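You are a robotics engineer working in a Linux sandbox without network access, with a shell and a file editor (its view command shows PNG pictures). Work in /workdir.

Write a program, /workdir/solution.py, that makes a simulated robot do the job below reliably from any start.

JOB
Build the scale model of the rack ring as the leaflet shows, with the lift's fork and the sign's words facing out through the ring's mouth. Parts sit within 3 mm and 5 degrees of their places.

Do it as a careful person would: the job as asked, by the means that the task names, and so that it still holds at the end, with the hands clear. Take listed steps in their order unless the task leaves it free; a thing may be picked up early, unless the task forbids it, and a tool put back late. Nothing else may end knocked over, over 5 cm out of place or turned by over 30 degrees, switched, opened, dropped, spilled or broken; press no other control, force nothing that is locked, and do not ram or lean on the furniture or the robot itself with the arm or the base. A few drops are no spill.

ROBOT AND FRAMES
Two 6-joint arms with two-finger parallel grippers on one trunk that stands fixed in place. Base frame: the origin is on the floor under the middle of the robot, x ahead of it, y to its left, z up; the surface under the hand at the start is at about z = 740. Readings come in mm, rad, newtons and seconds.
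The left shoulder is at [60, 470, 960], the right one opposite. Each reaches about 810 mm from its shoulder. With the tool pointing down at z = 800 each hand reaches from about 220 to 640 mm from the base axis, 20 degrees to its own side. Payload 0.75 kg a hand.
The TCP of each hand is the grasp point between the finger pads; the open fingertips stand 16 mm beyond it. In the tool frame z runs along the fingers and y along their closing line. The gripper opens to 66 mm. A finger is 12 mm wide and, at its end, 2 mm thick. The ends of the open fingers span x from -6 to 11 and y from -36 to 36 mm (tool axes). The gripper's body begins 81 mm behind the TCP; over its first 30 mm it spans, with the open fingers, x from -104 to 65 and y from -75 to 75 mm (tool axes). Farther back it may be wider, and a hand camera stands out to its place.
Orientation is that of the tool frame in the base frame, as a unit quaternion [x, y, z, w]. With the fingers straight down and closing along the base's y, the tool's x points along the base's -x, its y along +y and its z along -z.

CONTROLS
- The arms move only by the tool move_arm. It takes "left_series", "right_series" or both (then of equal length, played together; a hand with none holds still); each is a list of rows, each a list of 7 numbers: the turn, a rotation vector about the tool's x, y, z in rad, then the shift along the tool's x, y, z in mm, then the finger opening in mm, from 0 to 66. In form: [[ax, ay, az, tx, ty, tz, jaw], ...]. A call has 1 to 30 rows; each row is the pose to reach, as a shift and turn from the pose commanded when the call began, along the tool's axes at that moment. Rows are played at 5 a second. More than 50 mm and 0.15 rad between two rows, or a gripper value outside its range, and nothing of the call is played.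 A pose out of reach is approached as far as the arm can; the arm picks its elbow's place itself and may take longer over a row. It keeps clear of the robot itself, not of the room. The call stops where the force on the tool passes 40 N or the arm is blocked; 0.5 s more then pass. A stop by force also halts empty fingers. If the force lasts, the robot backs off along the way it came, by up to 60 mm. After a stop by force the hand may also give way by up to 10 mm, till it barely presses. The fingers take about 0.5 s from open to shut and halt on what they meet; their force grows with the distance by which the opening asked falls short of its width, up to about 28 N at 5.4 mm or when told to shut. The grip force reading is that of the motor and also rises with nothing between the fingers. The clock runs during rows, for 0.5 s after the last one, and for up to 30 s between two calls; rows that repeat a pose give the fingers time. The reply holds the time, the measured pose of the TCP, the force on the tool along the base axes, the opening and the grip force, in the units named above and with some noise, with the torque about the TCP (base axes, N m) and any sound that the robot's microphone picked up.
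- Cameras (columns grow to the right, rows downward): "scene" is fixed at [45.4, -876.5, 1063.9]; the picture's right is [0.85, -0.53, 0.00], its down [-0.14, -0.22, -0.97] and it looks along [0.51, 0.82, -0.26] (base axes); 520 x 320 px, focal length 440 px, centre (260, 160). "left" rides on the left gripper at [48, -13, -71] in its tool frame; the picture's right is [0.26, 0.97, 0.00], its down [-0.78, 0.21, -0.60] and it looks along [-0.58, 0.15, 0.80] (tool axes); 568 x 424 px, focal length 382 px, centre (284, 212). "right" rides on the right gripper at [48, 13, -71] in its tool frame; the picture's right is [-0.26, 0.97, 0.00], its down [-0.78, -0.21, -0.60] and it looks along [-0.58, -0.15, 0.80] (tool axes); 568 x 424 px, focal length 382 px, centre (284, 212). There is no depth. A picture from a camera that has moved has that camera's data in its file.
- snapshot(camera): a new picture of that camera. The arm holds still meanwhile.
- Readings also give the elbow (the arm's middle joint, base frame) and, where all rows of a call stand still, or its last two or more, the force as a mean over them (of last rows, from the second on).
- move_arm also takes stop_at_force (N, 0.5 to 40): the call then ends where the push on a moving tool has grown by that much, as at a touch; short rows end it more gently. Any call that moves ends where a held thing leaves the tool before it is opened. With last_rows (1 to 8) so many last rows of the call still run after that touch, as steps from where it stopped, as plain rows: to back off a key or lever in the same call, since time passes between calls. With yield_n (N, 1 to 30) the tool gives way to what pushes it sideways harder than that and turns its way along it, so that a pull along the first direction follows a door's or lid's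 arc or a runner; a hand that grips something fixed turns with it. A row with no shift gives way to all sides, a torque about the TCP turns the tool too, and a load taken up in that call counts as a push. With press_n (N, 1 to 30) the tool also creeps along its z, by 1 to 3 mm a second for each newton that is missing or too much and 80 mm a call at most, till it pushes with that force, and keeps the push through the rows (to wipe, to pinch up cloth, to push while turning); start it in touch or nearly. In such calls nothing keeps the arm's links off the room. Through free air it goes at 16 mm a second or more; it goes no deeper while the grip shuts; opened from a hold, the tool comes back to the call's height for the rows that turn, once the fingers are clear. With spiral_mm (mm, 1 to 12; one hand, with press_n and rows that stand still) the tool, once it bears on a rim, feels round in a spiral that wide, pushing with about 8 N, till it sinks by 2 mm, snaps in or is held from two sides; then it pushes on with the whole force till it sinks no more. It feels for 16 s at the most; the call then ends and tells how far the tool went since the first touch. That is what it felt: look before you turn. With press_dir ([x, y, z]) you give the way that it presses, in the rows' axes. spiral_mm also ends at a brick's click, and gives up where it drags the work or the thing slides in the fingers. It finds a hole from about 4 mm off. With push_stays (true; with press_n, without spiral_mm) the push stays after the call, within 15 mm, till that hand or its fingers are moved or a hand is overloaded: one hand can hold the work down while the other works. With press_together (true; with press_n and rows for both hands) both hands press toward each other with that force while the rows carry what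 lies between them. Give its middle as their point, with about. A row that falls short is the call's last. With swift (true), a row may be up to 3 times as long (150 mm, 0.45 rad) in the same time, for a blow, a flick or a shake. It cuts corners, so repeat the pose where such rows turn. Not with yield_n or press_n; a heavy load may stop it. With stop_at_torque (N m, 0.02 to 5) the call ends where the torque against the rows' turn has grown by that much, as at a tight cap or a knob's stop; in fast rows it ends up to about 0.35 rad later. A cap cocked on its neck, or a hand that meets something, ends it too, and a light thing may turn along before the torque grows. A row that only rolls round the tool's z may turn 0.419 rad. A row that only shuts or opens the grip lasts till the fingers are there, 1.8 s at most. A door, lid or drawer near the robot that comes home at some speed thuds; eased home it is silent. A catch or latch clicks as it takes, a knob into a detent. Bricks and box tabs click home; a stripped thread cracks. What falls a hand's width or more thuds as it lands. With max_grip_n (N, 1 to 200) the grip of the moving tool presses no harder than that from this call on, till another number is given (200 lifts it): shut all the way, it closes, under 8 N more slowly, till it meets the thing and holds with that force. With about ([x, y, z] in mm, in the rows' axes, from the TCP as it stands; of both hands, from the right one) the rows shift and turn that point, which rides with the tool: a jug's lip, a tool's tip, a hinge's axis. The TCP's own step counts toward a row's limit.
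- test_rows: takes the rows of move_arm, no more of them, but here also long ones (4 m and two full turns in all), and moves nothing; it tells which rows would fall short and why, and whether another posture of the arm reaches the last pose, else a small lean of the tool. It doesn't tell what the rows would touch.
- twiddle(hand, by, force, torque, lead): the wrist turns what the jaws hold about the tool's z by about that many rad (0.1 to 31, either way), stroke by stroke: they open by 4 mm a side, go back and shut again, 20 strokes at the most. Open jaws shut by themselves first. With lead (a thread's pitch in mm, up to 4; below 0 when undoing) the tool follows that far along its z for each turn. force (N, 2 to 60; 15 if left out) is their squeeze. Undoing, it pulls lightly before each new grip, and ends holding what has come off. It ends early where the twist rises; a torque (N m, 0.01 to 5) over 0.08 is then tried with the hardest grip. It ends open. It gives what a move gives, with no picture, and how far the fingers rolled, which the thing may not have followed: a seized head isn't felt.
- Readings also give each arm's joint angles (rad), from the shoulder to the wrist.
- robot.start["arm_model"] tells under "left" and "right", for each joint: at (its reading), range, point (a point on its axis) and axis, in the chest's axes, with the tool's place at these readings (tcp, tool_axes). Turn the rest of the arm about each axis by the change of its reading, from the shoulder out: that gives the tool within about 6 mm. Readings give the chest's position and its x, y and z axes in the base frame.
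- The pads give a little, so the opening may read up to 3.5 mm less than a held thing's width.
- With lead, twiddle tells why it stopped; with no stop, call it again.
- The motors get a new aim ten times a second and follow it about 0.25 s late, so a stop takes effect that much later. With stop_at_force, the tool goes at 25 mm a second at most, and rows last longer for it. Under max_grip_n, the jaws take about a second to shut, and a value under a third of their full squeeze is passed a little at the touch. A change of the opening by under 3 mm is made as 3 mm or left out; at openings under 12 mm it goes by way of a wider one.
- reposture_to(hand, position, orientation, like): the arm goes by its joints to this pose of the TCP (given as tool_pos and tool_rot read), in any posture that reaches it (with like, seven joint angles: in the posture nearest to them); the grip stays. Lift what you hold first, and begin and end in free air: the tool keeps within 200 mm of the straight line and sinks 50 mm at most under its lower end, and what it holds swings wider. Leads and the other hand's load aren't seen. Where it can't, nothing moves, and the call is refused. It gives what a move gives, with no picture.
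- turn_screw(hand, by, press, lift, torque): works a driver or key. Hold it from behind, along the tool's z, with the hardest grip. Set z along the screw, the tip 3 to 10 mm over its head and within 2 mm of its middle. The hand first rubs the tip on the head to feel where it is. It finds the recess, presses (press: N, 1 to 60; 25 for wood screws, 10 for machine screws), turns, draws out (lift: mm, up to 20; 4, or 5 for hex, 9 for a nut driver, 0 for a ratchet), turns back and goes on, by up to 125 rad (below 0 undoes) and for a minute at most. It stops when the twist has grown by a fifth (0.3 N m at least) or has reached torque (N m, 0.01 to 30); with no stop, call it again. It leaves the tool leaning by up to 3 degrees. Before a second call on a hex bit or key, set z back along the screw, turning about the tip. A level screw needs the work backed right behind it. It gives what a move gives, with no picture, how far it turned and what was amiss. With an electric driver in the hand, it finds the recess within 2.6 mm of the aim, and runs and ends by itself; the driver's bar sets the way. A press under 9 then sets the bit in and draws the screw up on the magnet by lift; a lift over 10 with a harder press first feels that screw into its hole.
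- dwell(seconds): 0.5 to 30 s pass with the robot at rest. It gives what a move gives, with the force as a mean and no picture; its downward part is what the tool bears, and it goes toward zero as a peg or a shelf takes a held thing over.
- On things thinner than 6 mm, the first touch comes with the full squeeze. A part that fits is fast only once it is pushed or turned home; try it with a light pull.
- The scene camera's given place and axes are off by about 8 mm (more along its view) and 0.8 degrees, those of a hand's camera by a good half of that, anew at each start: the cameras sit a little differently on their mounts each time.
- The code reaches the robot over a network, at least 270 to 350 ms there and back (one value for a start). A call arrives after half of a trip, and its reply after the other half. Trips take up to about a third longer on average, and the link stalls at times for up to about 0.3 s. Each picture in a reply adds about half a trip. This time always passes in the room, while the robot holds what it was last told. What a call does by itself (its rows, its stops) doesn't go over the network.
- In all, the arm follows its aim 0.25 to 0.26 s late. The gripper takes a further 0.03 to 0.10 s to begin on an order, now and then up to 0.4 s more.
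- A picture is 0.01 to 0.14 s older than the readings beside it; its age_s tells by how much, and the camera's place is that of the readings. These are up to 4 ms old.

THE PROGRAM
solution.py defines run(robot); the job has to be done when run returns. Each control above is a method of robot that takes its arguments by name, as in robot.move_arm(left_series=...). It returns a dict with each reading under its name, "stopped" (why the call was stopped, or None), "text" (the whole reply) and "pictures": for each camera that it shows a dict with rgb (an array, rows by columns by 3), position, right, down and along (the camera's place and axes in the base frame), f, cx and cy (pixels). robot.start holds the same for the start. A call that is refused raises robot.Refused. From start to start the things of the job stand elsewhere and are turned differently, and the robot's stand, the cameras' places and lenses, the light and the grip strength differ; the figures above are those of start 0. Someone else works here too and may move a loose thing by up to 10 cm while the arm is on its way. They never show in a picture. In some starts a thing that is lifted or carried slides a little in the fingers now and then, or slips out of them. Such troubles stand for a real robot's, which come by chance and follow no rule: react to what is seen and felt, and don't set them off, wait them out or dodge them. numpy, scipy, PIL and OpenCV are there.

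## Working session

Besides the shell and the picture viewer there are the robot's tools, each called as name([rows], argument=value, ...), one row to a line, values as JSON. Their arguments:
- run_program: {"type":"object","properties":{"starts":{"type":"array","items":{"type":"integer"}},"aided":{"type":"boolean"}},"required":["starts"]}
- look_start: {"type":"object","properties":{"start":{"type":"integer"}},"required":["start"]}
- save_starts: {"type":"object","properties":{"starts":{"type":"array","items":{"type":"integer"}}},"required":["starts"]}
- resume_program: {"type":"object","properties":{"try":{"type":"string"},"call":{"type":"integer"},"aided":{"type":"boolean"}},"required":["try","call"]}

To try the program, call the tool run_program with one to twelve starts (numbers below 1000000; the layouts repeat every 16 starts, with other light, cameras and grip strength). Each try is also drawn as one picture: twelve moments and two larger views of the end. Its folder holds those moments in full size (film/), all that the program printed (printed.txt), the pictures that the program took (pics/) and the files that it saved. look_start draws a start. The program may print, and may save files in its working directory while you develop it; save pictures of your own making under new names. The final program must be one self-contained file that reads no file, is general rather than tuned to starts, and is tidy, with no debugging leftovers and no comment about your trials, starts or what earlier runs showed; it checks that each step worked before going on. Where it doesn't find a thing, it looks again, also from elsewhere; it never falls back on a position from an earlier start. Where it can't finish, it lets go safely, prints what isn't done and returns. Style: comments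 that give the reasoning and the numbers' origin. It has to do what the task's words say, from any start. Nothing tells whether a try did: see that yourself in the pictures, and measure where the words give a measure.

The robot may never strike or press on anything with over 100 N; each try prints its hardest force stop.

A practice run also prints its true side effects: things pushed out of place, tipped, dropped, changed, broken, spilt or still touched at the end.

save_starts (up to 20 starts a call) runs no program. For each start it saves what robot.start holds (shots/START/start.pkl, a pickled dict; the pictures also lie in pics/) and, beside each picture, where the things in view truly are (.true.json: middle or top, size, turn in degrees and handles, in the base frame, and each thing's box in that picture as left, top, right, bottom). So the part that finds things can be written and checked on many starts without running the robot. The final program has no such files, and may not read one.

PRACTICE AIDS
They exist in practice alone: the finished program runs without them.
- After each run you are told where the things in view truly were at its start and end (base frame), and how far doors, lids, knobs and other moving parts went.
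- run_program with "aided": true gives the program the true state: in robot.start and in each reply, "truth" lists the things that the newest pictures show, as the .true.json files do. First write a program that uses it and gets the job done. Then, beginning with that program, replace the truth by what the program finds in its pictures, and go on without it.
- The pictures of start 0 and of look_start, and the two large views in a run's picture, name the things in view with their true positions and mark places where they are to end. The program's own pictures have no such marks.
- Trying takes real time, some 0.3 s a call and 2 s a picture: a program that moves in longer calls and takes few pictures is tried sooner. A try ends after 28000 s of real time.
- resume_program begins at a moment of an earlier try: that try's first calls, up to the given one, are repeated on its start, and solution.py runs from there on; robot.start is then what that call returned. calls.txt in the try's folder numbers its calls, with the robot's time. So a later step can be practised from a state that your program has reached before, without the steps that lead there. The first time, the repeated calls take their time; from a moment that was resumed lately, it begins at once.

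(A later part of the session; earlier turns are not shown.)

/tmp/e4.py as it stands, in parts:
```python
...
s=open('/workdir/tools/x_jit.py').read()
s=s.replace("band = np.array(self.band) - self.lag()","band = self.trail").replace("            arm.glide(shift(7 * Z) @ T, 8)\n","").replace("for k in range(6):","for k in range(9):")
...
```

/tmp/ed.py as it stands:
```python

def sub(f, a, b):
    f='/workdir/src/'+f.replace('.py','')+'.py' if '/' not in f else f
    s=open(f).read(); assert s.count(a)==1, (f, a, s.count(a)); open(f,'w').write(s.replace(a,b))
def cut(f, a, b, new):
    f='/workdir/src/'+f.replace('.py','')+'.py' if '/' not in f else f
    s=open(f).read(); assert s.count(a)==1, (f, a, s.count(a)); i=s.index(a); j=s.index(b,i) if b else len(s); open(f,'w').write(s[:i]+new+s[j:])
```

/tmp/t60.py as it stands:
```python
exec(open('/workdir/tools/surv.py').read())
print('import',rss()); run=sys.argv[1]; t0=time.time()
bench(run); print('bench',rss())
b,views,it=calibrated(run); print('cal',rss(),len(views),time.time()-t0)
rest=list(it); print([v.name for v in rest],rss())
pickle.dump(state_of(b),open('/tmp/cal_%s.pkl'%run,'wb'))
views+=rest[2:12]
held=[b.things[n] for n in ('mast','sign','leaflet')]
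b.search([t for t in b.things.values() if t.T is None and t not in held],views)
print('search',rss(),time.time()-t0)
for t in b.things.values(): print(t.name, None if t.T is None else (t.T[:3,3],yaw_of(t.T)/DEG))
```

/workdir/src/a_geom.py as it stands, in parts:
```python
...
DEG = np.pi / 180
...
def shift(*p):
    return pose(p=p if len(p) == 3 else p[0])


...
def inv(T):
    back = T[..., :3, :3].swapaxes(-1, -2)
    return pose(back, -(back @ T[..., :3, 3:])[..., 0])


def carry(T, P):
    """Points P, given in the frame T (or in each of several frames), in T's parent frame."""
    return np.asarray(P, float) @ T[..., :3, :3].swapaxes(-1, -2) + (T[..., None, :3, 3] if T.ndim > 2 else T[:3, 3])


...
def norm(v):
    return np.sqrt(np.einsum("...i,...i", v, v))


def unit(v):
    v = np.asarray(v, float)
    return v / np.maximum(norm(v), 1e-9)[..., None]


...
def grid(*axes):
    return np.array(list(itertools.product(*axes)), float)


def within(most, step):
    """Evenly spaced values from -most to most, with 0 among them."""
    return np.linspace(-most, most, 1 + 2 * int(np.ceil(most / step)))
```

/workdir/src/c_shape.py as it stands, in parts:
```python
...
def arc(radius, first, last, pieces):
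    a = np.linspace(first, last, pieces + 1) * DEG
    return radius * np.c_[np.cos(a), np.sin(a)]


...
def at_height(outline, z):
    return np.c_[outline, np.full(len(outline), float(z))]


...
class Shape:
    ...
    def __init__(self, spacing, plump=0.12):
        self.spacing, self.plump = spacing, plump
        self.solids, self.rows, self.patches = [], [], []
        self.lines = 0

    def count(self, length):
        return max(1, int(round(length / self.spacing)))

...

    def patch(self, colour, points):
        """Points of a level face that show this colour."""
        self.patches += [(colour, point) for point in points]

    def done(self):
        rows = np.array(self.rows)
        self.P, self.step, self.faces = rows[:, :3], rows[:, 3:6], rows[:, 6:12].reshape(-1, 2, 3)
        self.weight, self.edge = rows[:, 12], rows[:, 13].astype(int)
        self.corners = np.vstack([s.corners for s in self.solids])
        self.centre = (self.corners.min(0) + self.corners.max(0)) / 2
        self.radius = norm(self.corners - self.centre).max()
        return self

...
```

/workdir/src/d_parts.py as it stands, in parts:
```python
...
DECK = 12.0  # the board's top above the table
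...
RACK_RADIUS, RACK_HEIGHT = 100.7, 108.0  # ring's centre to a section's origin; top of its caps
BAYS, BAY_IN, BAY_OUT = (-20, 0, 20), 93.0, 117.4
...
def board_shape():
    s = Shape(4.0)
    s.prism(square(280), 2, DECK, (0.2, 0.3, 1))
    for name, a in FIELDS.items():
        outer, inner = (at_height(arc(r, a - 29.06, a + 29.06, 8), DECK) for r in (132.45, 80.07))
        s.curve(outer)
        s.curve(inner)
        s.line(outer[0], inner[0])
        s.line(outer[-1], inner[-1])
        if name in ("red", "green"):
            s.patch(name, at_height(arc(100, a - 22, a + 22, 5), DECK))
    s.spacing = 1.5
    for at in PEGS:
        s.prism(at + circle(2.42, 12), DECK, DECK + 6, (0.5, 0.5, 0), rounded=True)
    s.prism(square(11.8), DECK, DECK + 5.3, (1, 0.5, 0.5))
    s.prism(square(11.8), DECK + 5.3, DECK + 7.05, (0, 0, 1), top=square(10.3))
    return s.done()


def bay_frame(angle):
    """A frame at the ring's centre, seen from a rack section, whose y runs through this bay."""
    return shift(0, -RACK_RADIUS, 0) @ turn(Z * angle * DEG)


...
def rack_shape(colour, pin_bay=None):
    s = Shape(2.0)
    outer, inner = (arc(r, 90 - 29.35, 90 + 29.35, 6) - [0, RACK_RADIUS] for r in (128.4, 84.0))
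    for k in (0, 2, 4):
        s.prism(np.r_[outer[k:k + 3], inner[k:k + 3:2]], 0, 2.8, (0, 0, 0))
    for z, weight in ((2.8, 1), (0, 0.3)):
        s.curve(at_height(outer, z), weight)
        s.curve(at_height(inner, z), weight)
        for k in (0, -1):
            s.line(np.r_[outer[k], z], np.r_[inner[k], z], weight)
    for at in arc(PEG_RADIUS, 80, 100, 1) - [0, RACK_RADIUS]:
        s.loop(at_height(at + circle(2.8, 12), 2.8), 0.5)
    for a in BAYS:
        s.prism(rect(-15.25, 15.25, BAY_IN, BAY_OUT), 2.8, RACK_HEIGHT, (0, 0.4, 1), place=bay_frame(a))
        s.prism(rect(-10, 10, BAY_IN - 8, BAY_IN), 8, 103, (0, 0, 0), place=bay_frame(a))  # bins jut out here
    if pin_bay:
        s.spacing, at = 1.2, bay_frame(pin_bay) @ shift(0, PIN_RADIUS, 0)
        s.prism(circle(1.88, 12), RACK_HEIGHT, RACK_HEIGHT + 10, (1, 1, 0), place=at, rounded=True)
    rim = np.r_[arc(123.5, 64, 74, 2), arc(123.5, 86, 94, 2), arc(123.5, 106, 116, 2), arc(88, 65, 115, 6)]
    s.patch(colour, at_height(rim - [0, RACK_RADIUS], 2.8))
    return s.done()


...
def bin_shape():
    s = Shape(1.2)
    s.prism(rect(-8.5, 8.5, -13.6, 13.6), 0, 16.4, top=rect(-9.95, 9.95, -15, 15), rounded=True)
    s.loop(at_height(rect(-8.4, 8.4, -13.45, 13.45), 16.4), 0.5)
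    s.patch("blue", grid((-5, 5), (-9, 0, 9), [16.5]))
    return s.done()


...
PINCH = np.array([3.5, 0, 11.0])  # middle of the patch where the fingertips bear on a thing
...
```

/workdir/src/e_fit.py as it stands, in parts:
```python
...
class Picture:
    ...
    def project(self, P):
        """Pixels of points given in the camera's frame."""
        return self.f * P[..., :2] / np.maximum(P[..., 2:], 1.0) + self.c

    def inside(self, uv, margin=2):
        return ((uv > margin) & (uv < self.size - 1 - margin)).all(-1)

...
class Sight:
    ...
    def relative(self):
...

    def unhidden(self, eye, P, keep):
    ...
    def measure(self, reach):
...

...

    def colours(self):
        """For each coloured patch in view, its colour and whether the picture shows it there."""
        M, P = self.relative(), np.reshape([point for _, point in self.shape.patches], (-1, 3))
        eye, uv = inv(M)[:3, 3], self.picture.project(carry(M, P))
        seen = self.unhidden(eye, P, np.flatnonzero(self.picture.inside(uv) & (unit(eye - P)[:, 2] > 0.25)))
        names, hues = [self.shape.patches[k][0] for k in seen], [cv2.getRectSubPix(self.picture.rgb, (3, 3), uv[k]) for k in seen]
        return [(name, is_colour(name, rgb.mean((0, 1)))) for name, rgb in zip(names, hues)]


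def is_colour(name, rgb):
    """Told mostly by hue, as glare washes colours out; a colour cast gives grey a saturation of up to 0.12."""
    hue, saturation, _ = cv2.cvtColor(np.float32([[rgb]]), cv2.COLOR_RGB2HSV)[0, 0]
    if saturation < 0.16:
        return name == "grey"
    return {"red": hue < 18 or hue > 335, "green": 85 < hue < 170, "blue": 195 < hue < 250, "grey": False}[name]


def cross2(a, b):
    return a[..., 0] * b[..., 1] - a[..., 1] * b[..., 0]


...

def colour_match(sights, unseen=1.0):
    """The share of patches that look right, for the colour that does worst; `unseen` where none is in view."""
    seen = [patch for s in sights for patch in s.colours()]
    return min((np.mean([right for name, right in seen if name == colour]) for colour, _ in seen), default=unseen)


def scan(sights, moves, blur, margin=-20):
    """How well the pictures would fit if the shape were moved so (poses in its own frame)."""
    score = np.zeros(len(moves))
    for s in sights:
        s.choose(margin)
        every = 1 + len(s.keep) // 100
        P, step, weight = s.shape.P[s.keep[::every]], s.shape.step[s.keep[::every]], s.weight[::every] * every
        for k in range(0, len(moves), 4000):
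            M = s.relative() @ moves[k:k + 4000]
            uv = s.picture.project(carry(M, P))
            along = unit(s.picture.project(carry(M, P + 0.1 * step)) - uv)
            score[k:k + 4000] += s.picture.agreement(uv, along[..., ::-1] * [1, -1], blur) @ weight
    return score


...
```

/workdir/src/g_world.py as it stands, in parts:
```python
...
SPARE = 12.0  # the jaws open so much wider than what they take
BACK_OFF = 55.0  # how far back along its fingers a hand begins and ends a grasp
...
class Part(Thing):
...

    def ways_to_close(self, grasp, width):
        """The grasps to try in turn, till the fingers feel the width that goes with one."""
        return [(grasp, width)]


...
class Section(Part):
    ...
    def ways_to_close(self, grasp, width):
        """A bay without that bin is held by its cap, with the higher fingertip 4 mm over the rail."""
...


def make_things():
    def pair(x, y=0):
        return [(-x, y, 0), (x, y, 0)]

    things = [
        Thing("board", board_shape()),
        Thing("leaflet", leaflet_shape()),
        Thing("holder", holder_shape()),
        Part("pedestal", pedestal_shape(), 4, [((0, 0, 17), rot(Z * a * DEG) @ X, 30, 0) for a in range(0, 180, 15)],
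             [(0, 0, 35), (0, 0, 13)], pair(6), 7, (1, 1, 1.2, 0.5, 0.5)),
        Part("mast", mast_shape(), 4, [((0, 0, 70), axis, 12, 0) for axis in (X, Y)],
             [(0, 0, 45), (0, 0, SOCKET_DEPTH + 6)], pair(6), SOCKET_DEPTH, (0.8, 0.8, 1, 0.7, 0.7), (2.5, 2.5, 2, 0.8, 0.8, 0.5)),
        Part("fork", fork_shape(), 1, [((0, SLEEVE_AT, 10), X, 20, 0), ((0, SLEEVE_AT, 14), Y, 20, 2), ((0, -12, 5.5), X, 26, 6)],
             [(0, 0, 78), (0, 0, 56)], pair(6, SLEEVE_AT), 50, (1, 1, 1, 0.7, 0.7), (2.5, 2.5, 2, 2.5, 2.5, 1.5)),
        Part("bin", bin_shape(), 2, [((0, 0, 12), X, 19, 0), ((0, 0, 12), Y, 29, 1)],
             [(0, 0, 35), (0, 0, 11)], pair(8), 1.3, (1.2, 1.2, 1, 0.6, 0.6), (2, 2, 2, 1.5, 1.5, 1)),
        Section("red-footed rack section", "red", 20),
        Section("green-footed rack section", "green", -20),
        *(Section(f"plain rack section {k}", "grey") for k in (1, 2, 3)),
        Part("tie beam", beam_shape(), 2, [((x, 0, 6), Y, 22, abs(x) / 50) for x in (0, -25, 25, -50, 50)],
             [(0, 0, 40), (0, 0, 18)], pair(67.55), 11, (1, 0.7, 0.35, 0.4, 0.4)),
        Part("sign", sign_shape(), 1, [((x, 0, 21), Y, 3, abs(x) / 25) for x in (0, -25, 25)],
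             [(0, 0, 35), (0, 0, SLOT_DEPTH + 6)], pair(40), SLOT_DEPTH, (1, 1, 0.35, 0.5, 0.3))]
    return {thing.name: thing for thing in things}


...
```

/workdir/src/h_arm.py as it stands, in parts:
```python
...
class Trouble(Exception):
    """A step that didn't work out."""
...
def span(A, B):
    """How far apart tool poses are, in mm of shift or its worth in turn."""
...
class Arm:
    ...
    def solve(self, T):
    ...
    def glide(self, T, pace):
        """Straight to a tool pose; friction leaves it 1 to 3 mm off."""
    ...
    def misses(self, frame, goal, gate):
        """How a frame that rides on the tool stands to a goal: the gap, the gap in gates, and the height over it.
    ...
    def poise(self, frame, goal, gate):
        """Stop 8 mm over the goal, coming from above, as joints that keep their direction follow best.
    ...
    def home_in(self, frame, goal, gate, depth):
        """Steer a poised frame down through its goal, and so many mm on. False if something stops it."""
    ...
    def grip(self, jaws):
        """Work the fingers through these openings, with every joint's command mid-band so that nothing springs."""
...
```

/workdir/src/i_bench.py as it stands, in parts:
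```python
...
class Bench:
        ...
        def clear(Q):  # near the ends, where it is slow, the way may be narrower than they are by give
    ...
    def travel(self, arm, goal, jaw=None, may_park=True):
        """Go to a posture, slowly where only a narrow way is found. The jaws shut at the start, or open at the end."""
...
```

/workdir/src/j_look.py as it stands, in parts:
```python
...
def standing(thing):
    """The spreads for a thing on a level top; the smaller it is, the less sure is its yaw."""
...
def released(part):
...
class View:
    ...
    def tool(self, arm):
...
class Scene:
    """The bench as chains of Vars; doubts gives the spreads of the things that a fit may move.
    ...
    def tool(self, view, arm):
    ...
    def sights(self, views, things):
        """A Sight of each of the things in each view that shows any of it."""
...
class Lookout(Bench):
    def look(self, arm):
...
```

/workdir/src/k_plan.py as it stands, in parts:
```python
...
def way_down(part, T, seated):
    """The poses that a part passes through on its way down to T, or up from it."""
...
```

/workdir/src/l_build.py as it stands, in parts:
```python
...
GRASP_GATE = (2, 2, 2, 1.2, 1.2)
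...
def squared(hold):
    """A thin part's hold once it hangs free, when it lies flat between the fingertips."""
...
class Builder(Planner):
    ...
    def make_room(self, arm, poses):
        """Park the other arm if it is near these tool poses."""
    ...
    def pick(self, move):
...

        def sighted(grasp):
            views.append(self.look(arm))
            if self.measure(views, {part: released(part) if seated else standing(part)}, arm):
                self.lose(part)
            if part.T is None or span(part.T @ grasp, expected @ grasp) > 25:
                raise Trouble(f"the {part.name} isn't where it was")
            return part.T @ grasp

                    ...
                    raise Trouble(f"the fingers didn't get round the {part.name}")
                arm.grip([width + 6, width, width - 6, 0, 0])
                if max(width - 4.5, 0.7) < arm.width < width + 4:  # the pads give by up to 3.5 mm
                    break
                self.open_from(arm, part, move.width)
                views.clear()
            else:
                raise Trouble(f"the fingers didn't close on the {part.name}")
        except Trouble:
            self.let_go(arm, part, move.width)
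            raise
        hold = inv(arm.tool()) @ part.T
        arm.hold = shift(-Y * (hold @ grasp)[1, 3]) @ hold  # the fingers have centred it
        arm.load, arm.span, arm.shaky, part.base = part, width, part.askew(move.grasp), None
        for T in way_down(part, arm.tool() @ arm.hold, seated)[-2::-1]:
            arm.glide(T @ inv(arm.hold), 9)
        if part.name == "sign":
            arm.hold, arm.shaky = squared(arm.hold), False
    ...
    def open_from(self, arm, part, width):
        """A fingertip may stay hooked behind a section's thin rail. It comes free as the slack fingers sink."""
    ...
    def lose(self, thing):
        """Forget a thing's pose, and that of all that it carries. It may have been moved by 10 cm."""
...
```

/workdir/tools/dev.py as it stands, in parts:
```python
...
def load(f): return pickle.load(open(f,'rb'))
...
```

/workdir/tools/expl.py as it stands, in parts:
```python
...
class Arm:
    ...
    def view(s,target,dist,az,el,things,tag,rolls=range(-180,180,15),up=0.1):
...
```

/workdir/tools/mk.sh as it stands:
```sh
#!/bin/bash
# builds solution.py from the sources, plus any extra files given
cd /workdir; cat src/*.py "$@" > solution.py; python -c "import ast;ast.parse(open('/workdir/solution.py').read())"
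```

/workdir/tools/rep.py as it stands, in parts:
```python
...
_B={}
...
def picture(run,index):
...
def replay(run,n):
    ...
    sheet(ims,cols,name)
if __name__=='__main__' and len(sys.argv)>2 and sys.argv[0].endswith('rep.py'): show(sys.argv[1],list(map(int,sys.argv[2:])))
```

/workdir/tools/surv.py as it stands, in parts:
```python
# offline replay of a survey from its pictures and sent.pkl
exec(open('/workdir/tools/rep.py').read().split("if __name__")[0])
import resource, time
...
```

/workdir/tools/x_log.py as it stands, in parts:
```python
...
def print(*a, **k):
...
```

View /workdir/view/a.png

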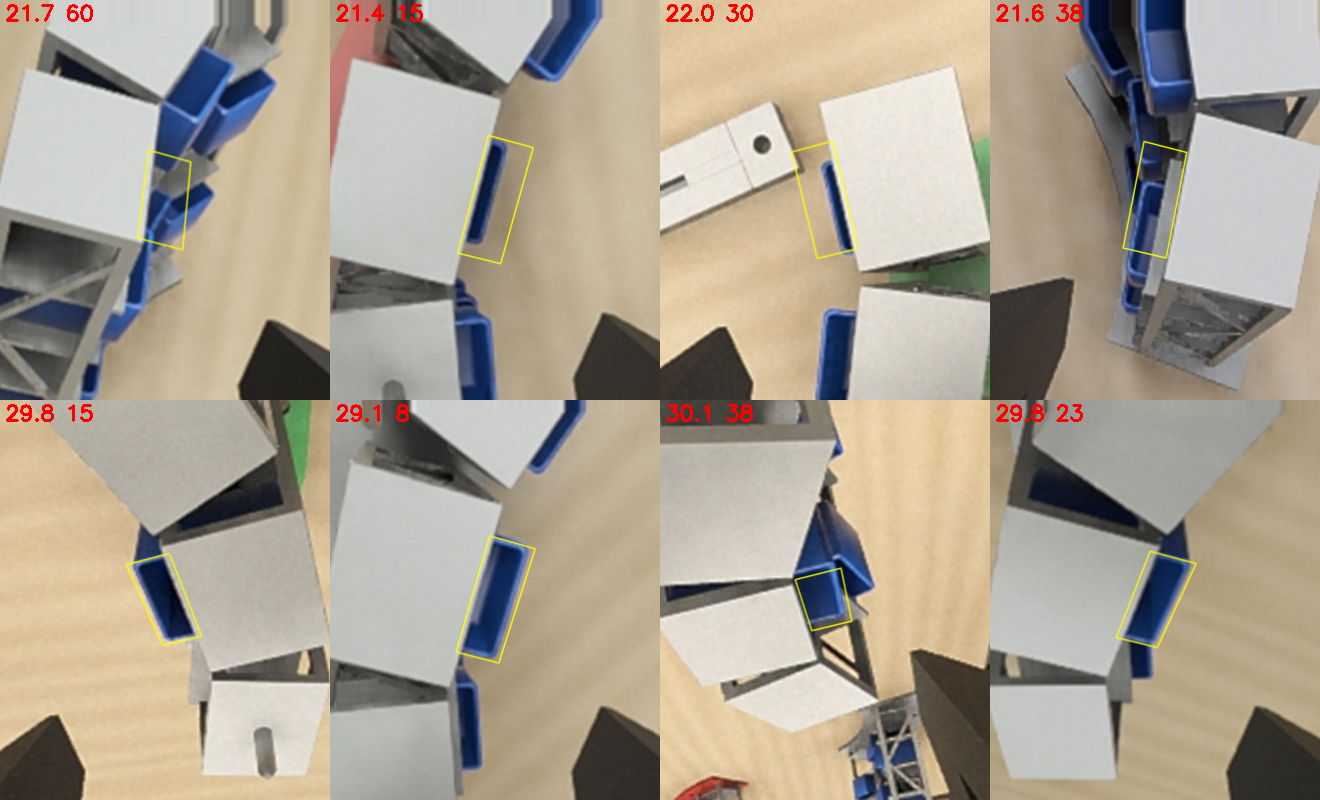

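```bash
cd /workdir; cat > /tmp/e72.py <<'EOF'
exec(open('/tmp/ed.py').read())
cut('e_fit','    def colours(self)','def is_colour','''    def colours(self, P):
        """The colours that the picture has at those of these points of level faces that are in view."""
        M = self.relative()
        eye, uv = inv(M)[:3, 3], self.picture.project(carry(M, P))
        seen = self.unhidden(eye, P, np.flatnonzero(self.picture.inside(uv) & (unit(eye - P)[:, 2] > 0.25)))
        return [colour_name(cv2.getRectSubPix(self.picture.rgb, (3, 3), tuple(uv[k])).mean((0, 1))) for k in seen]


''')
cut('e_fit','def is_colour','def cross2','''def colour_name(rgb):
    """Told mostly by hue, as glare washes colours out; a colour cast gives grey a saturation of up to 0.12."""
    hue, saturation, _ = cv2.cvtColor(np.float32([[rgb]]), cv2.COLOR_RGB2HSV)[0, 0]
    return "grey" if saturation < 0.16 else ("red", "wood", "green", "blue", "red")[np.searchsorted((18, 85, 180, 300), hue)]


''')
cut('e_fit','def colour_match','def scan','''def colour_match(sights, unseen=1.0):
    """The share of a shape's patches that look right, for the colour that does worst; `unseen` where none is in view."""
    rights = [[seen == colour for s in sights for seen in s.colours(P)] for colour, P in sights[0].shape.patches.items()]
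    return min((np.mean(right) for right in rights if right), default=unseen)


''')
cut('c_shape','    def patch(self','    def done','')
sub('c_shape','''        self.solids, self.rows, self.patches = [], [], []
        self.lines = 0''','''        self.solids, self.rows, self.lines = [], [], 0
        self.patches = {}  # colour: points of level faces that show it''')
sub('d_parts','s.patch(name, at_height(arc(100, a - 22, a + 22, 5), DECK))','s.patches[name] = at_height(arc(100, a - 22, a + 22, 5), DECK)')
sub('d_parts','s.patch(colour, at_height(rim - [0, RACK_RADIUS], 2.8))','s.patches[colour] = at_height(rim - [0, RACK_RADIUS], 2.8)')
sub('d_parts','s.patch("blue", grid((-5, 5), (-9, 0, 9), [16.5]))','s.patches["blue"] = grid((-5, 5), (-9, 0, 9), [16.5])')
EOF
python /tmp/e72.py; cat > /tmp/t69.py <<'EOF'
exec(open('/workdir/tools/rep.py').read().split("if __name__")[0])
res=[]
for run,n,w,lean in load('/tmp/picks.pkl')[int(sys.argv[1])::2]:
  try:
    b,views,doubts,a=replay(run,n); b.measure(views,doubts,a); p=list(doubts)[0]
    tcp=carry(inv(p.T)@a.tool()@shift(24*Z),PINCH); bay=min(BAYS,key=lambda x:norm(carry(bay_frame(x),[0,102,95])-tcp))
    P=carry(bay_frame(bay),grid(within(7.5,2.5),BAY_IN-np.array([3,4.5,6]),[103.1]))
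    cs=[s.colours(P) for s in Scene(b,{}).sights(views,[p])]
    res.append((w,run,n,lean,[(len(c),round(np.mean([x=='blue' for x in c]),2) if c else None) for c in cs],collections.Counter(x for c in cs for x in c)))
  except Exception as e: print(run,n,repr(e)[:80])
  if len(_B)>2: _B.clear()
pickle.dump(res,open(f'/tmp/bins{sys.argv[1]}.pkl','wb'))
EOF
export OMP_NUM_THREADS=1 OPENBLAS_NUM_THREADS=1; (python /tmp/t69.py 0 & python /tmp/t69.py 1; wait) 2>&1 | tail; python - <<'EOF'
import pickle,numpy as np
r=pickle.load(open('/tmp/bins0.pkl','rb'))+pickle.load(open('/tmp/bins1.pkl','rb'))
f=lambda x:min([s for n,s in x[4] if n>4],default=-1)
a=sorted([x for x in r if x[0]<25],key=f); b=sorted([x for x in r if x[0]>25],key=f)
print('no bin',[float(f(x)) for x in a]); print('bin',[float(f(x)) for x in b])
for x in a[-5:]+b[:6]: print(x[:4],[(n,s and float(s)) for n,s in x[4]],dict(x[5]))
EOF
```

```text
no bin [-1.0, -1.0, -1.0, -1.0, -1.0, -1.0, 0.0, 0.0, 0.0, 0.0, 0.0, 0.0, 0.0, 0.0, 0.0, 0.0, 0.0, 0.0, 0.0, 0.0, 0.0, 0.0, 0.05, 0.05, 0.05, 0.1, 0.14, 0.14, 0.19, 0.19, 0.19, 0.29, 0.29, 0.29, 0.33, 0.38, 0.38, 0.38, 0.38, 0.43, 0.43, 0.48, 0.48, 0.48, 0.52, 0.57, 0.57, 0.57, 0.67, 0.67, 0.67, 0.67, 0.67, 0.71, 0.71, 0.71, 0.81, 0.86, 1.0, 1.0, 1.0]
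bin [0.0, 0.29, 0.9, 0.95, 1.0, 1.0, 1.0, 1.0, 1.0, 1.0, 1.0, 1.0, 1.0, 1.0, 1.0, 1.0, 1.0, 1.0, 1.0, 1.0, 1.0, 1.0, 1.0, 1.0, 1.0, 1.0, 1.0, 1.0, 1.0, 1.0, 1.0, 1.0, 1.0, 1.0, 1.0, 1.0, 1.0, 1.0, 1.0, 1.0, 1.0, 1.0, 1.0, 1.0, 1.0, 1.0, 1.0, 1.0, 1.0, 1.0, 1.0, 1.0, 1.0, 1.0, 1.0, 1.0, 1.0, 1.0, 1.0, 1.0, 1.0, 1.0, 1.0, 1.0, 1.0, 1.0, 1.0, 1.0, 1.0, 1.0, 1.0, 1.0, 1.0, 1.0, 1.0, 1.0, 1.0, 1.0, 1.0, 1.0, 1.0, 1.0, 1.0, 1.0, 1.0]
(21.6, '033_start30', 80, 30) [(21, 0.81), (21, 0.86)] {'blue': 35, 'red': 4, 'grey': 3}
(21.5, '033_start27', 34, 45) [(21, 0.86), (21, 1.0)] {'blue': 39, 'grey': 3}
(23.1, '033_start24', 48, 52) [(21, 1.0), (12, 1.0)] {'blue': 33}
(23.2, '042_start46', 78, 45) [(21, 1.0), (21, 1.0)] {'blue': 42}
(21.9, '042_start36', 47, 45) [(21, 1.0), (21, 1.0)] {'blue': 42}
(27.7, '042_start39', 121, 45) [(21, np.float64(0.0)), (21, np.float64(0.0))] {'wood': 35, 'grey': 7}
(26.2, '042_start37', 59, 45) [(21, 0.29), (21, 0.38)] {'wood': 17, 'grey': 11, 'blue': 14}
(29.2, '033_start25', 72, 0) [(21, 0.95), (21, 0.9)] {'blue': 39, 'grey': 3}
(30.1, '042_start34', 54, 38) [(21, 0.95), (21, 1.0)] {'grey': 1, 'blue': 41}
(29.7, '028_start0', 38, 23) [(21, 1.0)] {'blue': 21}
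(29.7, '028_start0', 50, 23) [(21, 1.0)] {'blue': 21}
```

```bash
cd /workdir; cat > /tmp/e73.py <<'EOF'
exec(open('/tmp/ed.py').read())
sub('g_world','''    def ways_to_close(self, grasp, width):
        """The grasps to try''','''    def ways_to_close(self, grasp, width, sights):
        """The grasps to try''')
cut('g_world','''    def ways_to_close(self, grasp, width):
        """A bay without''','def make_things','''    def ways_to_close(self, grasp, width, sights):
        """A bay without that bin is held by its cap, with the higher fingertip 4 mm over the rail."""
        outward = unit((carry(grasp, PINCH) + [0, RACK_RADIUS, 0]) * [1, 1, 0])
        rise = max(9.5 - (width + SPARE / 2) * abs(grasp[2, 1]), 0)
        ways = [(grasp, width), (shift(3.5 * outward + rise * Z) @ grasp, width - 7)]
        mouth = carry(bay_frame(-np.arcsin(outward[0]) / DEG), grid(within(7.5, 2.5), BAY_IN - np.array([3, 4.5, 6]), [103.1]))
        # The bin shows as blue all over; lower bins may fill much of its place, but hardly all of it.
        lacking = any(len(seen) > 4 and seen.count("blue") < 0.88 * len(seen) for seen in (s.colours(mouth) for s in sights))
        return ways[::-1] if lacking else ways


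''')
cut('l_build','        def sighted(grasp):','        except Trouble:\n            self.let_go','''        def sight():
            views.append(self.look(arm))
            if self.measure(views, {part: released(part) if seated else standing(part)}, arm):
                self.lose(part)
            if part.T is None or span(part.T @ move.grasp, expected @ move.grasp) > 25:
                raise Trouble(f"the {part.name} isn't where it was")

        start = part.T @ move.grasp @ shift(-BACK_OFF * Z)
        self.make_room(arm, np.r_[way_down(part, part.T, seated) @ move.grasp, [start]])
        self.travel(arm, arm.solve(start), width + SPARE)
        try:
            sight()
            arm.glide(shift(5 * Z) @ part.T @ move.grasp @ shift(-24 * Z), 10)
            sight()
            for grasp, width in part.ways_to_close(move.grasp, move.width, Scene(self, {}).sights(views, [part])):
                aim = shift(PINCH), part.T @ grasp @ shift(PINCH), GRASP_GATE
                arm.poise(*aim)
                if not arm.home_in(*aim, 0) and arm.misses(*aim)[2] > 2.5:  # nearer than that, it has met the table
                    raise Trouble(f"the fingers didn't get round the {part.name}")
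                arm.grip([width + 6, width, width - 6, 0, 0])
                if max(width - 4.5, 0.7) < arm.width < width + 4:  # the pads give by up to 3.5 mm
                    break
                self.open_from(arm, part, move.width)
                views.clear()
                sight()
            else:
                raise Trouble(f"the fingers didn't close on the {part.name}")
''')
EOF
python /tmp/e73.py; grep -h "PRINT Trouble" runs/0[234]*/log.txt | sed 's/.*PRINT//' | sort | uniq -c | sort -rn; grep -l "isn't where" runs/*/log.txt; export OMP_NUM_THREADS=1 OPENBLAS_NUM_THREADS=1; sed -i 's/^b.search(/b.peek=lambda *a,**k: print("peek",a[1]) or []\nb.search(/' /tmp/t60.py; python /tmp/t60.py 042_start44 | cut -c1-150
```

```text
     13  Trouble: no grasp brings the plain rack section 3 to its place.
     11  Trouble: not as expected: plain rack section 3.
     10  Trouble: no clear way for the left arm.
      8  Trouble: the fingers didn't get round the tie beam.
      4  Trouble: the fingers didn't get round the plain rack section 2.
      3  Trouble: the plain rack section 1 isn't where it was.
      2  Trouble: the sign wouldn't go in.
      2  Trouble: the sign isn't where it was.
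      2  Trouble: the pose is out of reach.
      2  Trouble: the plain rack section 2 isn't where it was.
      2  Trouble: the fingers didn't get round the bin.
      1  Trouble: the plain rack section 3 isn't where it was.
      1  Trouble: the left arm was stopped: stopped in row 30 (left hand): the held thing left the tool; the commanded pose is now the measured one.
      1  Trouble: the left arm was stopped: stopped in row 18 (left hand): the held thing left the tool; the commanded pose is now the measured one.
      1  Trouble: the fingers didn't get round the green-footed rack section.
      1  Trouble: not as expected: sign.
      1  Trouble: no clear way for the right arm.
runs/016_start6/log.txt
runs/016_start9/log.txt
runs/026_start6/log.txt
runs/028_start2/log.txt
runs/028_start7/log.txt
runs/033_start28/log.txt
runs/041_start24/log.txt
runs/042_start37/log.txt
runs/042_start39/log.txt
import (95, 95)
bench (149, 161)
cal (270, 270) 14 17.992965698242188
['073_right.png', '077_left.png', '082_right.png', '085_right.png', '089_right.png', '092_right.png', '096_right.png', '101_left.png', '104_left.png',
search (413, 413) 42.256295680999756
board (array([ 483.77, -102.33,  740.  ]), np.float64(-96.34453682439002))
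leaflet None
holder (array([ 558.13, -332.03,  740.19]), np.float64(-89.67953971382076))
pedestal (array([ 352.78, -317.34,  739.36]), np.float64(63.39576630336636))
mast None
fork (array([ 566.26, -449.46,  739.92]), np.float64(-158.5712750165795))
bin (array([ 430.19, -347.61,  739.55]), np.float64(124.40585331354153))
red-footed rack section (array([483.43, 313.15, 740.04]), np.float64(137.8553262655898))
green-footed rack section (array([ 704.77, -438.29,  739.78]), np.float64(-106.65211302785848))
plain rack section 1 (array([382.9 , 167.36, 740.02]), np.float64(-66.92336133450416))
plain rack section 2 (array([498.83, 160.54, 740.98]), np.float64(-87.93117438195537))
plain rack section 3 (array([642.65, 167.12, 739.36]), np.float64(93.36531697759841))
tie beam (array([ 558.36, -540.4 ,  739.46]), np.float64(170.58465505387528))
sign None
```

```bash
cd /workdir; cat > /tmp/t70.py <<'EOF'
exec(open('/workdir/tools/rep.py').read().split("if __name__")[0])
for run,n,w,lean in [o for o in load('/tmp/picks.pkl') if o[0]=='042_start37']:
    b,views,doubts,a=replay(run,n); b.measure(views,doubts,a); p=list(doubts)[0]
    g=inv(p.T)@shift(-5*Z)@a.tool()@shift(24*Z); k=span(p.grasps,g).argmin()
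    print(n,w,[x[1] for x in p.ways_to_close(p.grasps[k],p.widths[k],Scene(b,{}).sights(views,[p]))])
b,views,doubts,a=replay('042_start34',136); print(squared(a.hold))
EOF
export OMP_NUM_THREADS=1 OPENBLAS_NUM_THREADS=1; python /tmp/t70.py; tools/mk.sh tools/x_log.py; cp -r src keep/src_043
```

```text
39 29.4 [np.float64(31.400000000000006), np.float64(24.400000000000006)]
49 29.1 [np.float64(31.400000000000006), np.float64(24.400000000000006)]
59 26.2 [np.float64(24.400000000000006), np.float64(31.400000000000006)]
64 29.8 [np.float64(31.400000000000006), np.float64(24.400000000000006)]
74 21.8 [np.float64(24.400000000000006), np.float64(31.400000000000006)]
83 21.4 [np.float64(24.400000000000006), np.float64(31.400000000000006)]
96 29.4 [np.float64(31.400000000000006), np.float64(24.400000000000006)]
[[ -0.79  -0.     0.62 -11.84]
 [  0.     1.     0.    -0.02]
 [ -0.62   0.    -0.79  31.9 ]
 [  0.     0.     0.     1.  ]]
```

run_program(starts=[48,49,50,51,52,53,54,55])

```text
start 48: the program ran to its end; ended at 1519 s after 902 calls; force stops 0; side effects: none; picture: runs/043_start48/film.png
truly, at the start (base frame, mm): model board middle [454.0, -16.0, 750.0], turned -177.0 degrees; red footed rack section middle [361.0, 467.0, 800.0], turned -127.0 degrees; rack section middle [358.0, 260.0, 794.0], turned -23.0 degrees; rack section middle [545.0, 402.0, 794.0], turned -11.0 degrees; rack section middle [508.0, 233.0, 794.0], turned -138.0 degrees; green footed rack section middle [611.0, -384.0, 800.0], turned 82.0 degrees; model pedestal middle [507.0, -443.0, 753.0], turned 34.0 degrees; model lift mast middle [507.0, -230.0, 788.0], turned -90.0 degrees; model lift fork middle [655.0, -235.0, 749.0], turned -9.0 degrees;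 model bin middle [374.0, -388.0, 748.0], turned 45.0 degrees; model tie beam middle [353.0, -275.0, 744.0], turned -161.0 degrees; model sign middle [569.0, -230.0, 760.0], turned -90.0 degrees
truly, at the end (base frame, mm): model board middle [454.0, -16.0, 750.0], turned -177.0 degrees; red footed rack section middle [538.0, 39.0, 812.0], turned -58.0 degrees; rack section middle [543.0, -61.0, 806.0], turned -118.0 degrees; rack section middle [459.0, -116.0, 806.0], turned -177.0 degrees; rack section middle [370.0, -71.0, 806.0], turned 123.0 degrees; green footed rack section middle [365.0, 29.0, 812.0], turned 63.0 degrees; model pedestal middle [454.0, -16.0, 765.0], turned 93.0 degrees; model lift fork middle [454.0, 8.0, 809.0], turned -177.0 degrees; model bin middle [452.0, 22.0, 809.0], turned 4.0 degrees; model tie beam middle [451.0, 65.0, 864.0], turned 4.0 degrees; model sign middle [451.0, 65.0, 878.0], turned -176.0 degrees
The model is built.

start 49: the program ran to its end; ended at 1748 s after 1044 calls; force stops 0; side effects: none; picture: runs/043_start49/film.png
truly, at the start (base frame, mm): model board middle [483.0, -40.0, 750.0], turned -90.0 degrees; red footed rack section middle [459.0, 390.0, 800.0], turned 104.0 degrees; rack section middle [381.0, 197.0, 794.0], turned 159.0 degrees; rack section middle [523.0, 181.0, 794.0], turned -86.0 degrees; rack section middle [668.0, 302.0, 794.0], turned 103.0 degrees; green footed rack section middle [662.0, -394.0, 800.0], turned 167.0 degrees; model pedestal middle [476.0, -268.0, 753.0], turned 25.0 degrees; model lift mast middle [557.0, -280.0, 788.0], turned -90.0 degrees; model lift fork middle [381.0, -249.0, 749.0], turned 141.0 degrees; model bin middle [670.0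, -149.0, 748.0], turned 164.0 degrees; model tie beam middle [400.0, -421.0, 744.0], turned -34.0 degrees; model sign middle [619.0, -280.0, 760.0], turned -90.0 degrees
truly, at the end (base frame, mm): model board middle [483.0, -40.0, 750.0], turned -90.0 degrees; red footed rack section middle [433.0, 47.0, 812.0], turned 30.0 degrees; rack section middle [583.0, -41.0, 806.0], turned -90.0 degrees; rack section middle [533.0, -127.0, 806.0], turned -150.0 degrees; rack section middle [533.0, 47.0, 806.0], turned -30.0 degrees; green footed rack section middle [433.0, -126.0, 812.0], turned 150.0 degrees; model pedestal middle [483.0, -40.0, 765.0], turned 90.0 degrees; model lift mast middle [481.0, -40.0, 807.0], turned -90.0 degrees; model lift fork middle [459.0, -40.0, 809.0], turned -90.0 degrees; model bin middle [445.0, -39.0, 809.0], turned -90.0 degrees; model tie beam middle [404.0, -39.0, 864.0], turned -90.0 degrees; model sign middle [404.0, -38.0, 878.0], turned -90.0 degrees
Trouble: the fork isn't where it was.
The green-footed rack section isn't in its place.
The model is built.

start 50: the program ran to its end; ended at 1891 s after 1107 calls; force stops 0; side effects: none; picture: runs/043_start50/film.png
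truly, at the start (base frame, mm): model board middle [517.0, 50.0, 750.0], turned -96.0 degrees; red footed rack section middle [535.0, 527.0, 800.0], turned -122.0 degrees; rack section middle [371.0, 437.0, 794.0], turned 74.0 degrees; rack section middle [486.0, 306.0, 794.0], turned -61.0 degrees; rack section middle [664.0, 321.0, 794.0], turned -175.0 degrees; green footed rack section middle [646.0, -343.0, 800.0], turned 5.0 degrees; model pedestal middle [404.0, -461.0, 753.0], turned -64.0 degrees; model lift mast middle [557.0, -180.0, 788.0], turned -90.0 degrees; model lift fork middle [750.0, -246.0, 749.0], turned 121.0 degrees; model bin middle [500.0, -147.0, 748.0], turned 2.0 degrees; model tie beam middle [385.0, -315.0, 744.0], turned 89.0 degrees; model sign middle [619.0, -180.0, 760.0], turned -90.0 degrees
truly, at the end (base frame, mm): model board middle [517.0, 51.0, 750.0], turned -96.0 degrees; red footed rack section middle [476.0, 142.0, 812.0], turned 24.0 degrees; rack section middle [617.0, 40.0, 806.0], turned -95.0 degrees; rack section middle [558.0, -40.0, 806.0], turned -156.0 degrees; rack section middle [575.0, 132.0, 806.0], turned -36.0 degrees; green footed rack section middle [459.0, -31.0, 812.0], turned 144.0 degrees; model pedestal middle [517.0, 51.0, 765.0], turned -95.0 degrees; model lift mast middle [516.0, 50.0, 807.0], turned -95.0 degrees; model lift fork middle [494.0, 52.0, 809.0], turned -95.0 degrees; model bin middle [478.0, 54.0, 809.0], turned 85.0 degrees; model tie beam middle [438.0, 60.0, 864.0], turned 84.0 degrees; model sign middle [438.0, 60.0, 878.0], turned -97.0 degrees
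Trouble: the fork isn't where it was.
The model is built.

start 51: the program ran to its end; ended at 1438 s after 864 calls; force stops 0; side effects: none; picture: runs/043_start51/film.png
truly, at the start (base frame, mm): model board middle [434.0, 97.0, 750.0], turned -92.0 degrees; red footed rack section middle [427.0, 435.0, 800.0], turned 72.0 degrees; rack section middle [289.0, 332.0, 794.0], turned -95.0 degrees; rack section middle [300.0, 523.0, 794.0], turned 90.0 degrees; rack section middle [565.0, 383.0, 794.0], turned -26.0 degrees; green footed rack section middle [572.0, -316.0, 800.0], turned -76.0 degrees; model pedestal middle [296.0, -383.0, 753.0], turned -138.0 degrees; model lift mast middle [457.0, -130.0, 788.0], turned -90.0 degrees; model lift fork middle [401.0, -241.0, 749.0], turned 30.0 degrees; model bin middle [584.0, -183.0, 748.0], turned -95.0 degrees; model tie beam middle [298.0, -249.0, 744.0], turned 67.0 degrees; model sign middle [519.0, -130.0, 760.0], turned -90.0 degrees
truly, at the end (base frame, mm): model board middle [434.0, 97.0, 750.0], turned -92.0 degrees; red footed rack section middle [387.0, 185.0, 812.0], turned 28.0 degrees; rack section middle [482.0, 9.0, 806.0], turned -152.0 degrees; rack section middle [487.0, 182.0, 806.0], turned -31.0 degrees; rack section middle [534.0, 94.0, 806.0], turned -91.0 degrees; green footed rack section middle [382.0, 12.0, 812.0], turned 147.0 degrees; model pedestal middle [434.0, 97.0, 765.0], turned -2.0 degrees; model lift mast middle [433.0, 97.0, 807.0], turned -92.0 degrees; model lift fork middle [411.0, 98.0, 809.0], turned -92.0 degrees; model bin middle [396.0, 98.0, 809.0], turned -91.0 degrees; model tie beam middle [355.0, 100.0, 864.0], turned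 -92.0 degrees; model sign middle [355.0, 101.0, 878.0], turned -92.0 degrees
The model is built.

start 52: the program ran to its end; ended at 1632 s after 1034 calls; force stops 0; side effects: none; picture: runs/043_start52/film.png
truly, at the start (base frame, mm): model board middle [432.0, -91.0, 750.0], turned -84.0 degrees; red footed rack section middle [574.0, 293.0, 800.0], turned -20.0 degrees; rack section middle [291.0, 316.0, 794.0], turned 28.0 degrees; rack section middle [408.0, 160.0, 794.0], turned -95.0 degrees; rack section middle [561.0, 129.0, 794.0], turned -20.0 degrees; green footed rack section middle [574.0, -486.0, 800.0], turned -31.0 degrees; model pedestal middle [272.0, -333.0, 753.0], turned 11.0 degrees; model lift mast middle [457.0, -330.0, 788.0], turned -90.0 degrees; model lift fork middle [580.0, -370.0, 749.0], turned 43.0 degrees; model bin middle [302.0, -402.0, 748.0], turned -11.0 degrees; model tie beam middle [454.0, -522.0, 744.0], turned -70.0 degrees; model sign middle [519.0, -330.0, 760.0], turned -90.0 degrees
truly, at the end (base frame, mm): model board middle [433.0, -91.0, 750.0], turned -84.0 degrees; red footed rack section middle [374.0, -10.0, 812.0], turned 36.0 degrees; rack section middle [473.0, 0.0, 806.0], turned -24.0 degrees; rack section middle [491.0, -172.0, 806.0], turned -144.0 degrees; rack section middle [532.0, -81.0, 806.0], turned -84.0 degrees; green footed rack section middle [392.0, -182.0, 812.0], turned 155.0 degrees; model pedestal middle [433.0, -91.0, 765.0], turned 96.0 degrees; model lift mast middle [431.0, -91.0, 807.0], turned -84.0 degrees; model lift fork middle [409.0, -92.0, 809.0], turned -84.0 degrees; model bin middle [394.0, -94.0, 809.0], turned 96.0 degrees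; model tie beam middle [354.0, -98.0, 864.0], turned -84.0 degrees; model sign middle [354.0, -98.0, 878.0], turned -84.0 degrees
Trouble: the plain rack section 2 wouldn't go in.
The model is built.

start 53: the program ran to its end; ended at 1350 s after 814 calls; force stops 0; side effects: none; picture: runs/043_start53/film.png
truly, at the start (base frame, mm): model board middle [380.0, -64.0, 750.0], turned -9.0 degrees; red footed rack section middle [434.0, 270.0, 800.0], turned 145.0 degrees; rack section middle [279.0, 293.0, 794.0], turned 147.0 degrees; rack section middle [392.0, 161.0, 794.0], turned -174.0 degrees; rack section middle [642.0, 150.0, 794.0], turned 94.0 degrees; green footed rack section middle [541.0, -521.0, 800.0], turned 126.0 degrees; model pedestal middle [327.0, -290.0, 753.0], turned -150.0 degrees; model lift mast middle [457.0, -280.0, 788.0], turned -90.0 degrees; model lift fork middle [284.0, -369.0, 749.0], turned -136.0 degrees; model bin middle [251.0, -296.0, 748.0], turned -179.0 degrees; model tie beam middle [330.0, -567.0, 744.0], turned 11.0 degrees; model sign middle [519.0, -280.0, 760.0], turned -90.0 degrees; leaflet middle [723.0, -164.0, 873.0], turned -93.0 degrees
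truly, at the end (base frame, mm): model board middle [380.0, -64.0, 750.0], turned -9.0 degrees; red footed rack section middle [287.0, -100.0, 812.0], turned 111.0 degrees; rack section middle [395.0, 35.0, 806.0], turned -9.0 degrees; rack section middle [473.0, -27.0, 806.0], turned -68.0 degrees; rack section middle [302.0, -1.0, 806.0], turned 51.0 degrees; green footed rack section middle [458.0, -127.0, 812.0], turned -129.0 degrees; model pedestal middle [380.0, -64.0, 765.0], turned -99.0 degrees; model lift mast middle [380.0, -65.0, 807.0], turned -99.0 degrees; model lift fork middle [378.0, -87.0, 809.0], turned -9.0 degrees; model bin middle [375.0, -102.0, 809.0], turned 171.0 degrees; model tie beam middle [368.0, -143.0, 864.0], turned -9.0 degrees; model sign middle [368.0, -143.0, 878.0], turned -9.0 degrees
The model is built.

start 54: the program ran to its end; ended at 1322 s after 816 calls; force stops 0; side effects: none; picture: runs/043_start54/film.png
truly, at the start (base frame, mm): model board middle [416.0, 24.0, 750.0], turned -94.0 degrees; red footed rack section middle [365.0, 425.0, 800.0], turned -22.0 degrees; rack section middle [275.0, 298.0, 794.0], turned 146.0 degrees; rack section middle [412.0, 287.0, 794.0], turned 90.0 degrees; rack section middle [559.0, 307.0, 794.0], turned 8.0 degrees; green footed rack section middle [600.0, -355.0, 800.0], turned 149.0 degrees; model pedestal middle [354.0, -180.0, 753.0], turned -91.0 degrees; model lift mast middle [457.0, -230.0, 788.0], turned -90.0 degrees; model lift fork middle [328.0, -447.0, 749.0], turned 146.0 degrees; model bin middle [580.0, -157.0, 748.0], turned 84.0 degrees; model tie beam middle [430.0, -383.0, 744.0], turned 116.0 degrees; model sign middle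 [519.0, -230.0, 760.0], turned -90.0 degrees; leaflet middle [744.0, -16.0, 873.0], turned -91.0 degrees
truly, at the end (base frame, mm): model board middle [416.0, 24.0, 750.0], turned -94.0 degrees; red footed rack section middle [371.0, 113.0, 812.0], turned 26.0 degrees; rack section middle [515.0, 17.0, 806.0], turned -94.0 degrees; rack section middle [472.0, 107.0, 806.0], turned -33.0 degrees; rack section middle [460.0, -66.0, 806.0], turned -154.0 degrees; green footed rack section middle [360.0, -60.0, 812.0], turned 146.0 degrees; model pedestal middle [416.0, 24.0, 765.0], turned -94.0 degrees; model lift mast middle [414.0, 24.0, 807.0], turned -94.0 degrees; model lift fork middle [392.0, 26.0, 809.0], turned -94.0 degrees; model bin middle [378.0, 27.0, 809.0], turned 86.0 degrees; model tie beam middle [336.0, 28.0, 864.0], turned 86.0 degrees; model sign middle [336.0, 29.0, 878.0], turned -94.0 degrees
The model is built.

start 55: the program ran to its end; ended at 1797 s after 1084 calls; force stops 0; side effects: none; picture: runs/043_start55/film.png
truly, at the start (base frame, mm): model board middle [544.0, 36.0, 750.0], turned -91.0 degrees; red footed rack section middle [402.0, 559.0, 800.0], turned 94.0 degrees; rack section middle [419.0, 308.0, 794.0], turned 144.0 degrees; rack section middle [591.0, 279.0, 794.0], turned 160.0 degrees; rack section middle [590.0, 439.0, 794.0], turned -119.0 degrees; green footed rack section middle [680.0, -369.0, 800.0], turned 104.0 degrees; model pedestal middle [578.0, -309.0, 753.0], turned -11.0 degrees; model lift mast middle [557.0, -180.0, 788.0], turned -90.0 degrees; model lift fork middle [373.0, -236.0, 749.0], turned 162.0 degrees; model bin middle [391.0, -344.0, 748.0], turned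 -162.0 degrees; model tie beam middle [485.0, -415.0, 744.0], turned 121.0 degrees; model sign middle [619.0, -180.0, 760.0], turned -90.0 degrees
truly, at the end (base frame, mm): model board middle [545.0, 37.0, 750.0], turned -91.0 degrees; red footed rack section middle [497.0, 125.0, 812.0], turned 29.0 degrees; rack section middle [644.0, 35.0, 806.0], turned -90.0 degrees; rack section middle [597.0, 123.0, 806.0], turned -31.0 degrees; rack section middle [593.0, -51.0, 806.0], turned -151.0 degrees; green footed rack section middle [493.0, -48.0, 812.0], turned 149.0 degrees; model pedestal middle [545.0, 37.0, 765.0], turned -1.0 degrees; model lift mast middle [543.0, 37.0, 807.0], turned -91.0 degrees; model lift fork middle [521.0, 37.0, 809.0], turned -91.0 degrees; model bin middle [506.0, 36.0, 809.0], turned -91.0 degrees; model tie beam middle [465.0, 40.0, 864.0], turned 89.0 degrees; model sign middle [465.0, 40.0, 878.0], turned -91.0 degrees
Trouble: the plain rack section 1 isn't where it was.
The model is built.
```

```bash
cd /workdir; for s in 49 50 55; do echo == $s; grep -v "creep\|slide\|glide" runs/043_start$s/log.txt | grep -B5 -A12 "isn't where" | grep -v travel | cut -c1-190; done
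```

```text
== 49
[205 400s] SITS mast True [-0.    0.03  0.32 -0.01  0.6   0.23]
[205 400s] ======== ADVANCE fork
[205 400s] PICK fork right cost 2.0 lean 30 at [ 380.09 -255.07  739.47] spot None
[208 410s] m17 AMISS ['fork'] fork 300/0.00 [0. 0. 0. 0. 0. 0.]
[209 414s] PRINT Trouble: the fork isn't where it was.
[223 443s] ======== ADVANCE fork
[223 443s] PICK fork right cost 2.0 lean 30 at [ 352.6  -325.26  740.25] spot None
[226 450s] m18  fork 301/0.85 [ 0.14 -0.54 -0.36  0.89 -0.96  0.35]
[229 454s] m19  fork 299/0.78 389/0.84 [ 0.31  0.02  0.23 -0.19  0.42 -0.22]
[232 459s]   poised [-0.22 -0.1  -0.    1.22 -0.51  6.56]
== 50
[333 597s] m28  green-fo 193/0.77 [ 0.01  0.02 -0.03 -0.2  -0.07  0.02]
[334 600s] ======== ADVANCE fork
[334 600s] PICK fork right cost 10.2 lean 45 at [ 752.03 -247.45  739.96] spot [400.  20. 752.]
[338 612s] m29 AMISS ['fork'] fork 224/0.00 [0. 0. 0. 0. 0. 0.]
[339 617s] PRINT Trouble: the fork isn't where it was.
[346 628s] ======== ADVANCE fork
[346 628s] PICK fork right cost 8.7 lean 38 at [ 730.89 -326.36  739.13] spot [400.   0. 752.]
[349 638s] m30  fork 154/0.77 [ 0.31  0.06 -0.7  -0.44 -0.29  0.02]
[352 643s] m31  fork 153/0.77 168/0.78 [ 0.01  0.01 -0.04  0.05 -0.05  0.05]
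[355 648s]   poised [-0.07  0.27 -0.12 -2.16  0.15 10.13]
[361 656s]   grip [26 20 14  0  0] width 18.7 force 33.0 moved [-0.21 -0.27  0.24  1.18 -0.36  0.74]
[364 660s] m32  fork 108/0.78 [-0.64 -0.05 -0.16  0.31  0.1   0.47]
[364 660s] SET DOWN fork [400.  20. 752.]
== 55
[571 992s]   grip [27.4 27.4 27.4] width 27.5 force 0.0 moved [-0.14 -0.13  0.21  0.9  -0.03  0.53]
[576 997s] m67  plain ra 38/0.85 [-0.59  0.22 -8.07  8.9   0.87  0.45]
[577 1000s]   grip [43.4 43.4] width 43.8 force 0.0 moved [-0.14 -0.03  0.3   0.94 -0.08  0.6 ]
[579 1001s] m68  plain ra 38/0.79 [ 1.21  0.18  5.37 -4.14 -1.5  -0.1 ]
[581 1003s] m69  plain ra 35/0.84 [-1.68 -0.5  -3.61 -2.43 -0.44  0.4 ]
[582 1006s] PRINT Trouble: the plain rack section 1 isn't where it was.
[582 1006s] ======== ADVANCE back
[582 1006s] PICK plain rack section 1 left cost 5.3 lean 60 at [399.27 246.15 741.82] spot None
[585 1010s] m70  plain ra 77/0.62 [ 1.91 -0.02 -2.   -2.44 -1.42 -1.46]
[588 1015s] m71  plain ra 76/0.53 69/0.55 [-0.2   0.38  0.23 -0.98  0.55  0.08]
[591 1022s]   poised [ 0.11 -0.15  0.15 -0.17 -0.58  8.36]
[595 1028s]   grip [37.4 31.4 25.4  0.   0. ] width 23.4 force 33.2 moved [ 0.01  0.11 -0.12 -0.52  0.06  0.04]
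[596 1030s]   grip [28.4 28.4 28.4] width 28.5 force 0.1 moved [ 0.09  0.1  -0.11 -0.55  0.11 -0.39]
[599 1032s] m72  plain ra 34/0.82 [-1.37 -0.24  4.53 -1.58  1.52  0.47]
[600 1035s]   grip [43.4 43.4] width 43.5 force 0.1 moved [-0.06 -0.27 -0.11  0.14 -0.01  0.03]
[602 1036s] m73  plain ra 38/0.84 [ 0.4  -0.04 -0.36 -0.31  0.73 -0.32]
[604 1038s] m74  plain ra 41/0.84 [-0.54 -0.25  1.73  1.83 -1.25  0.64]
```

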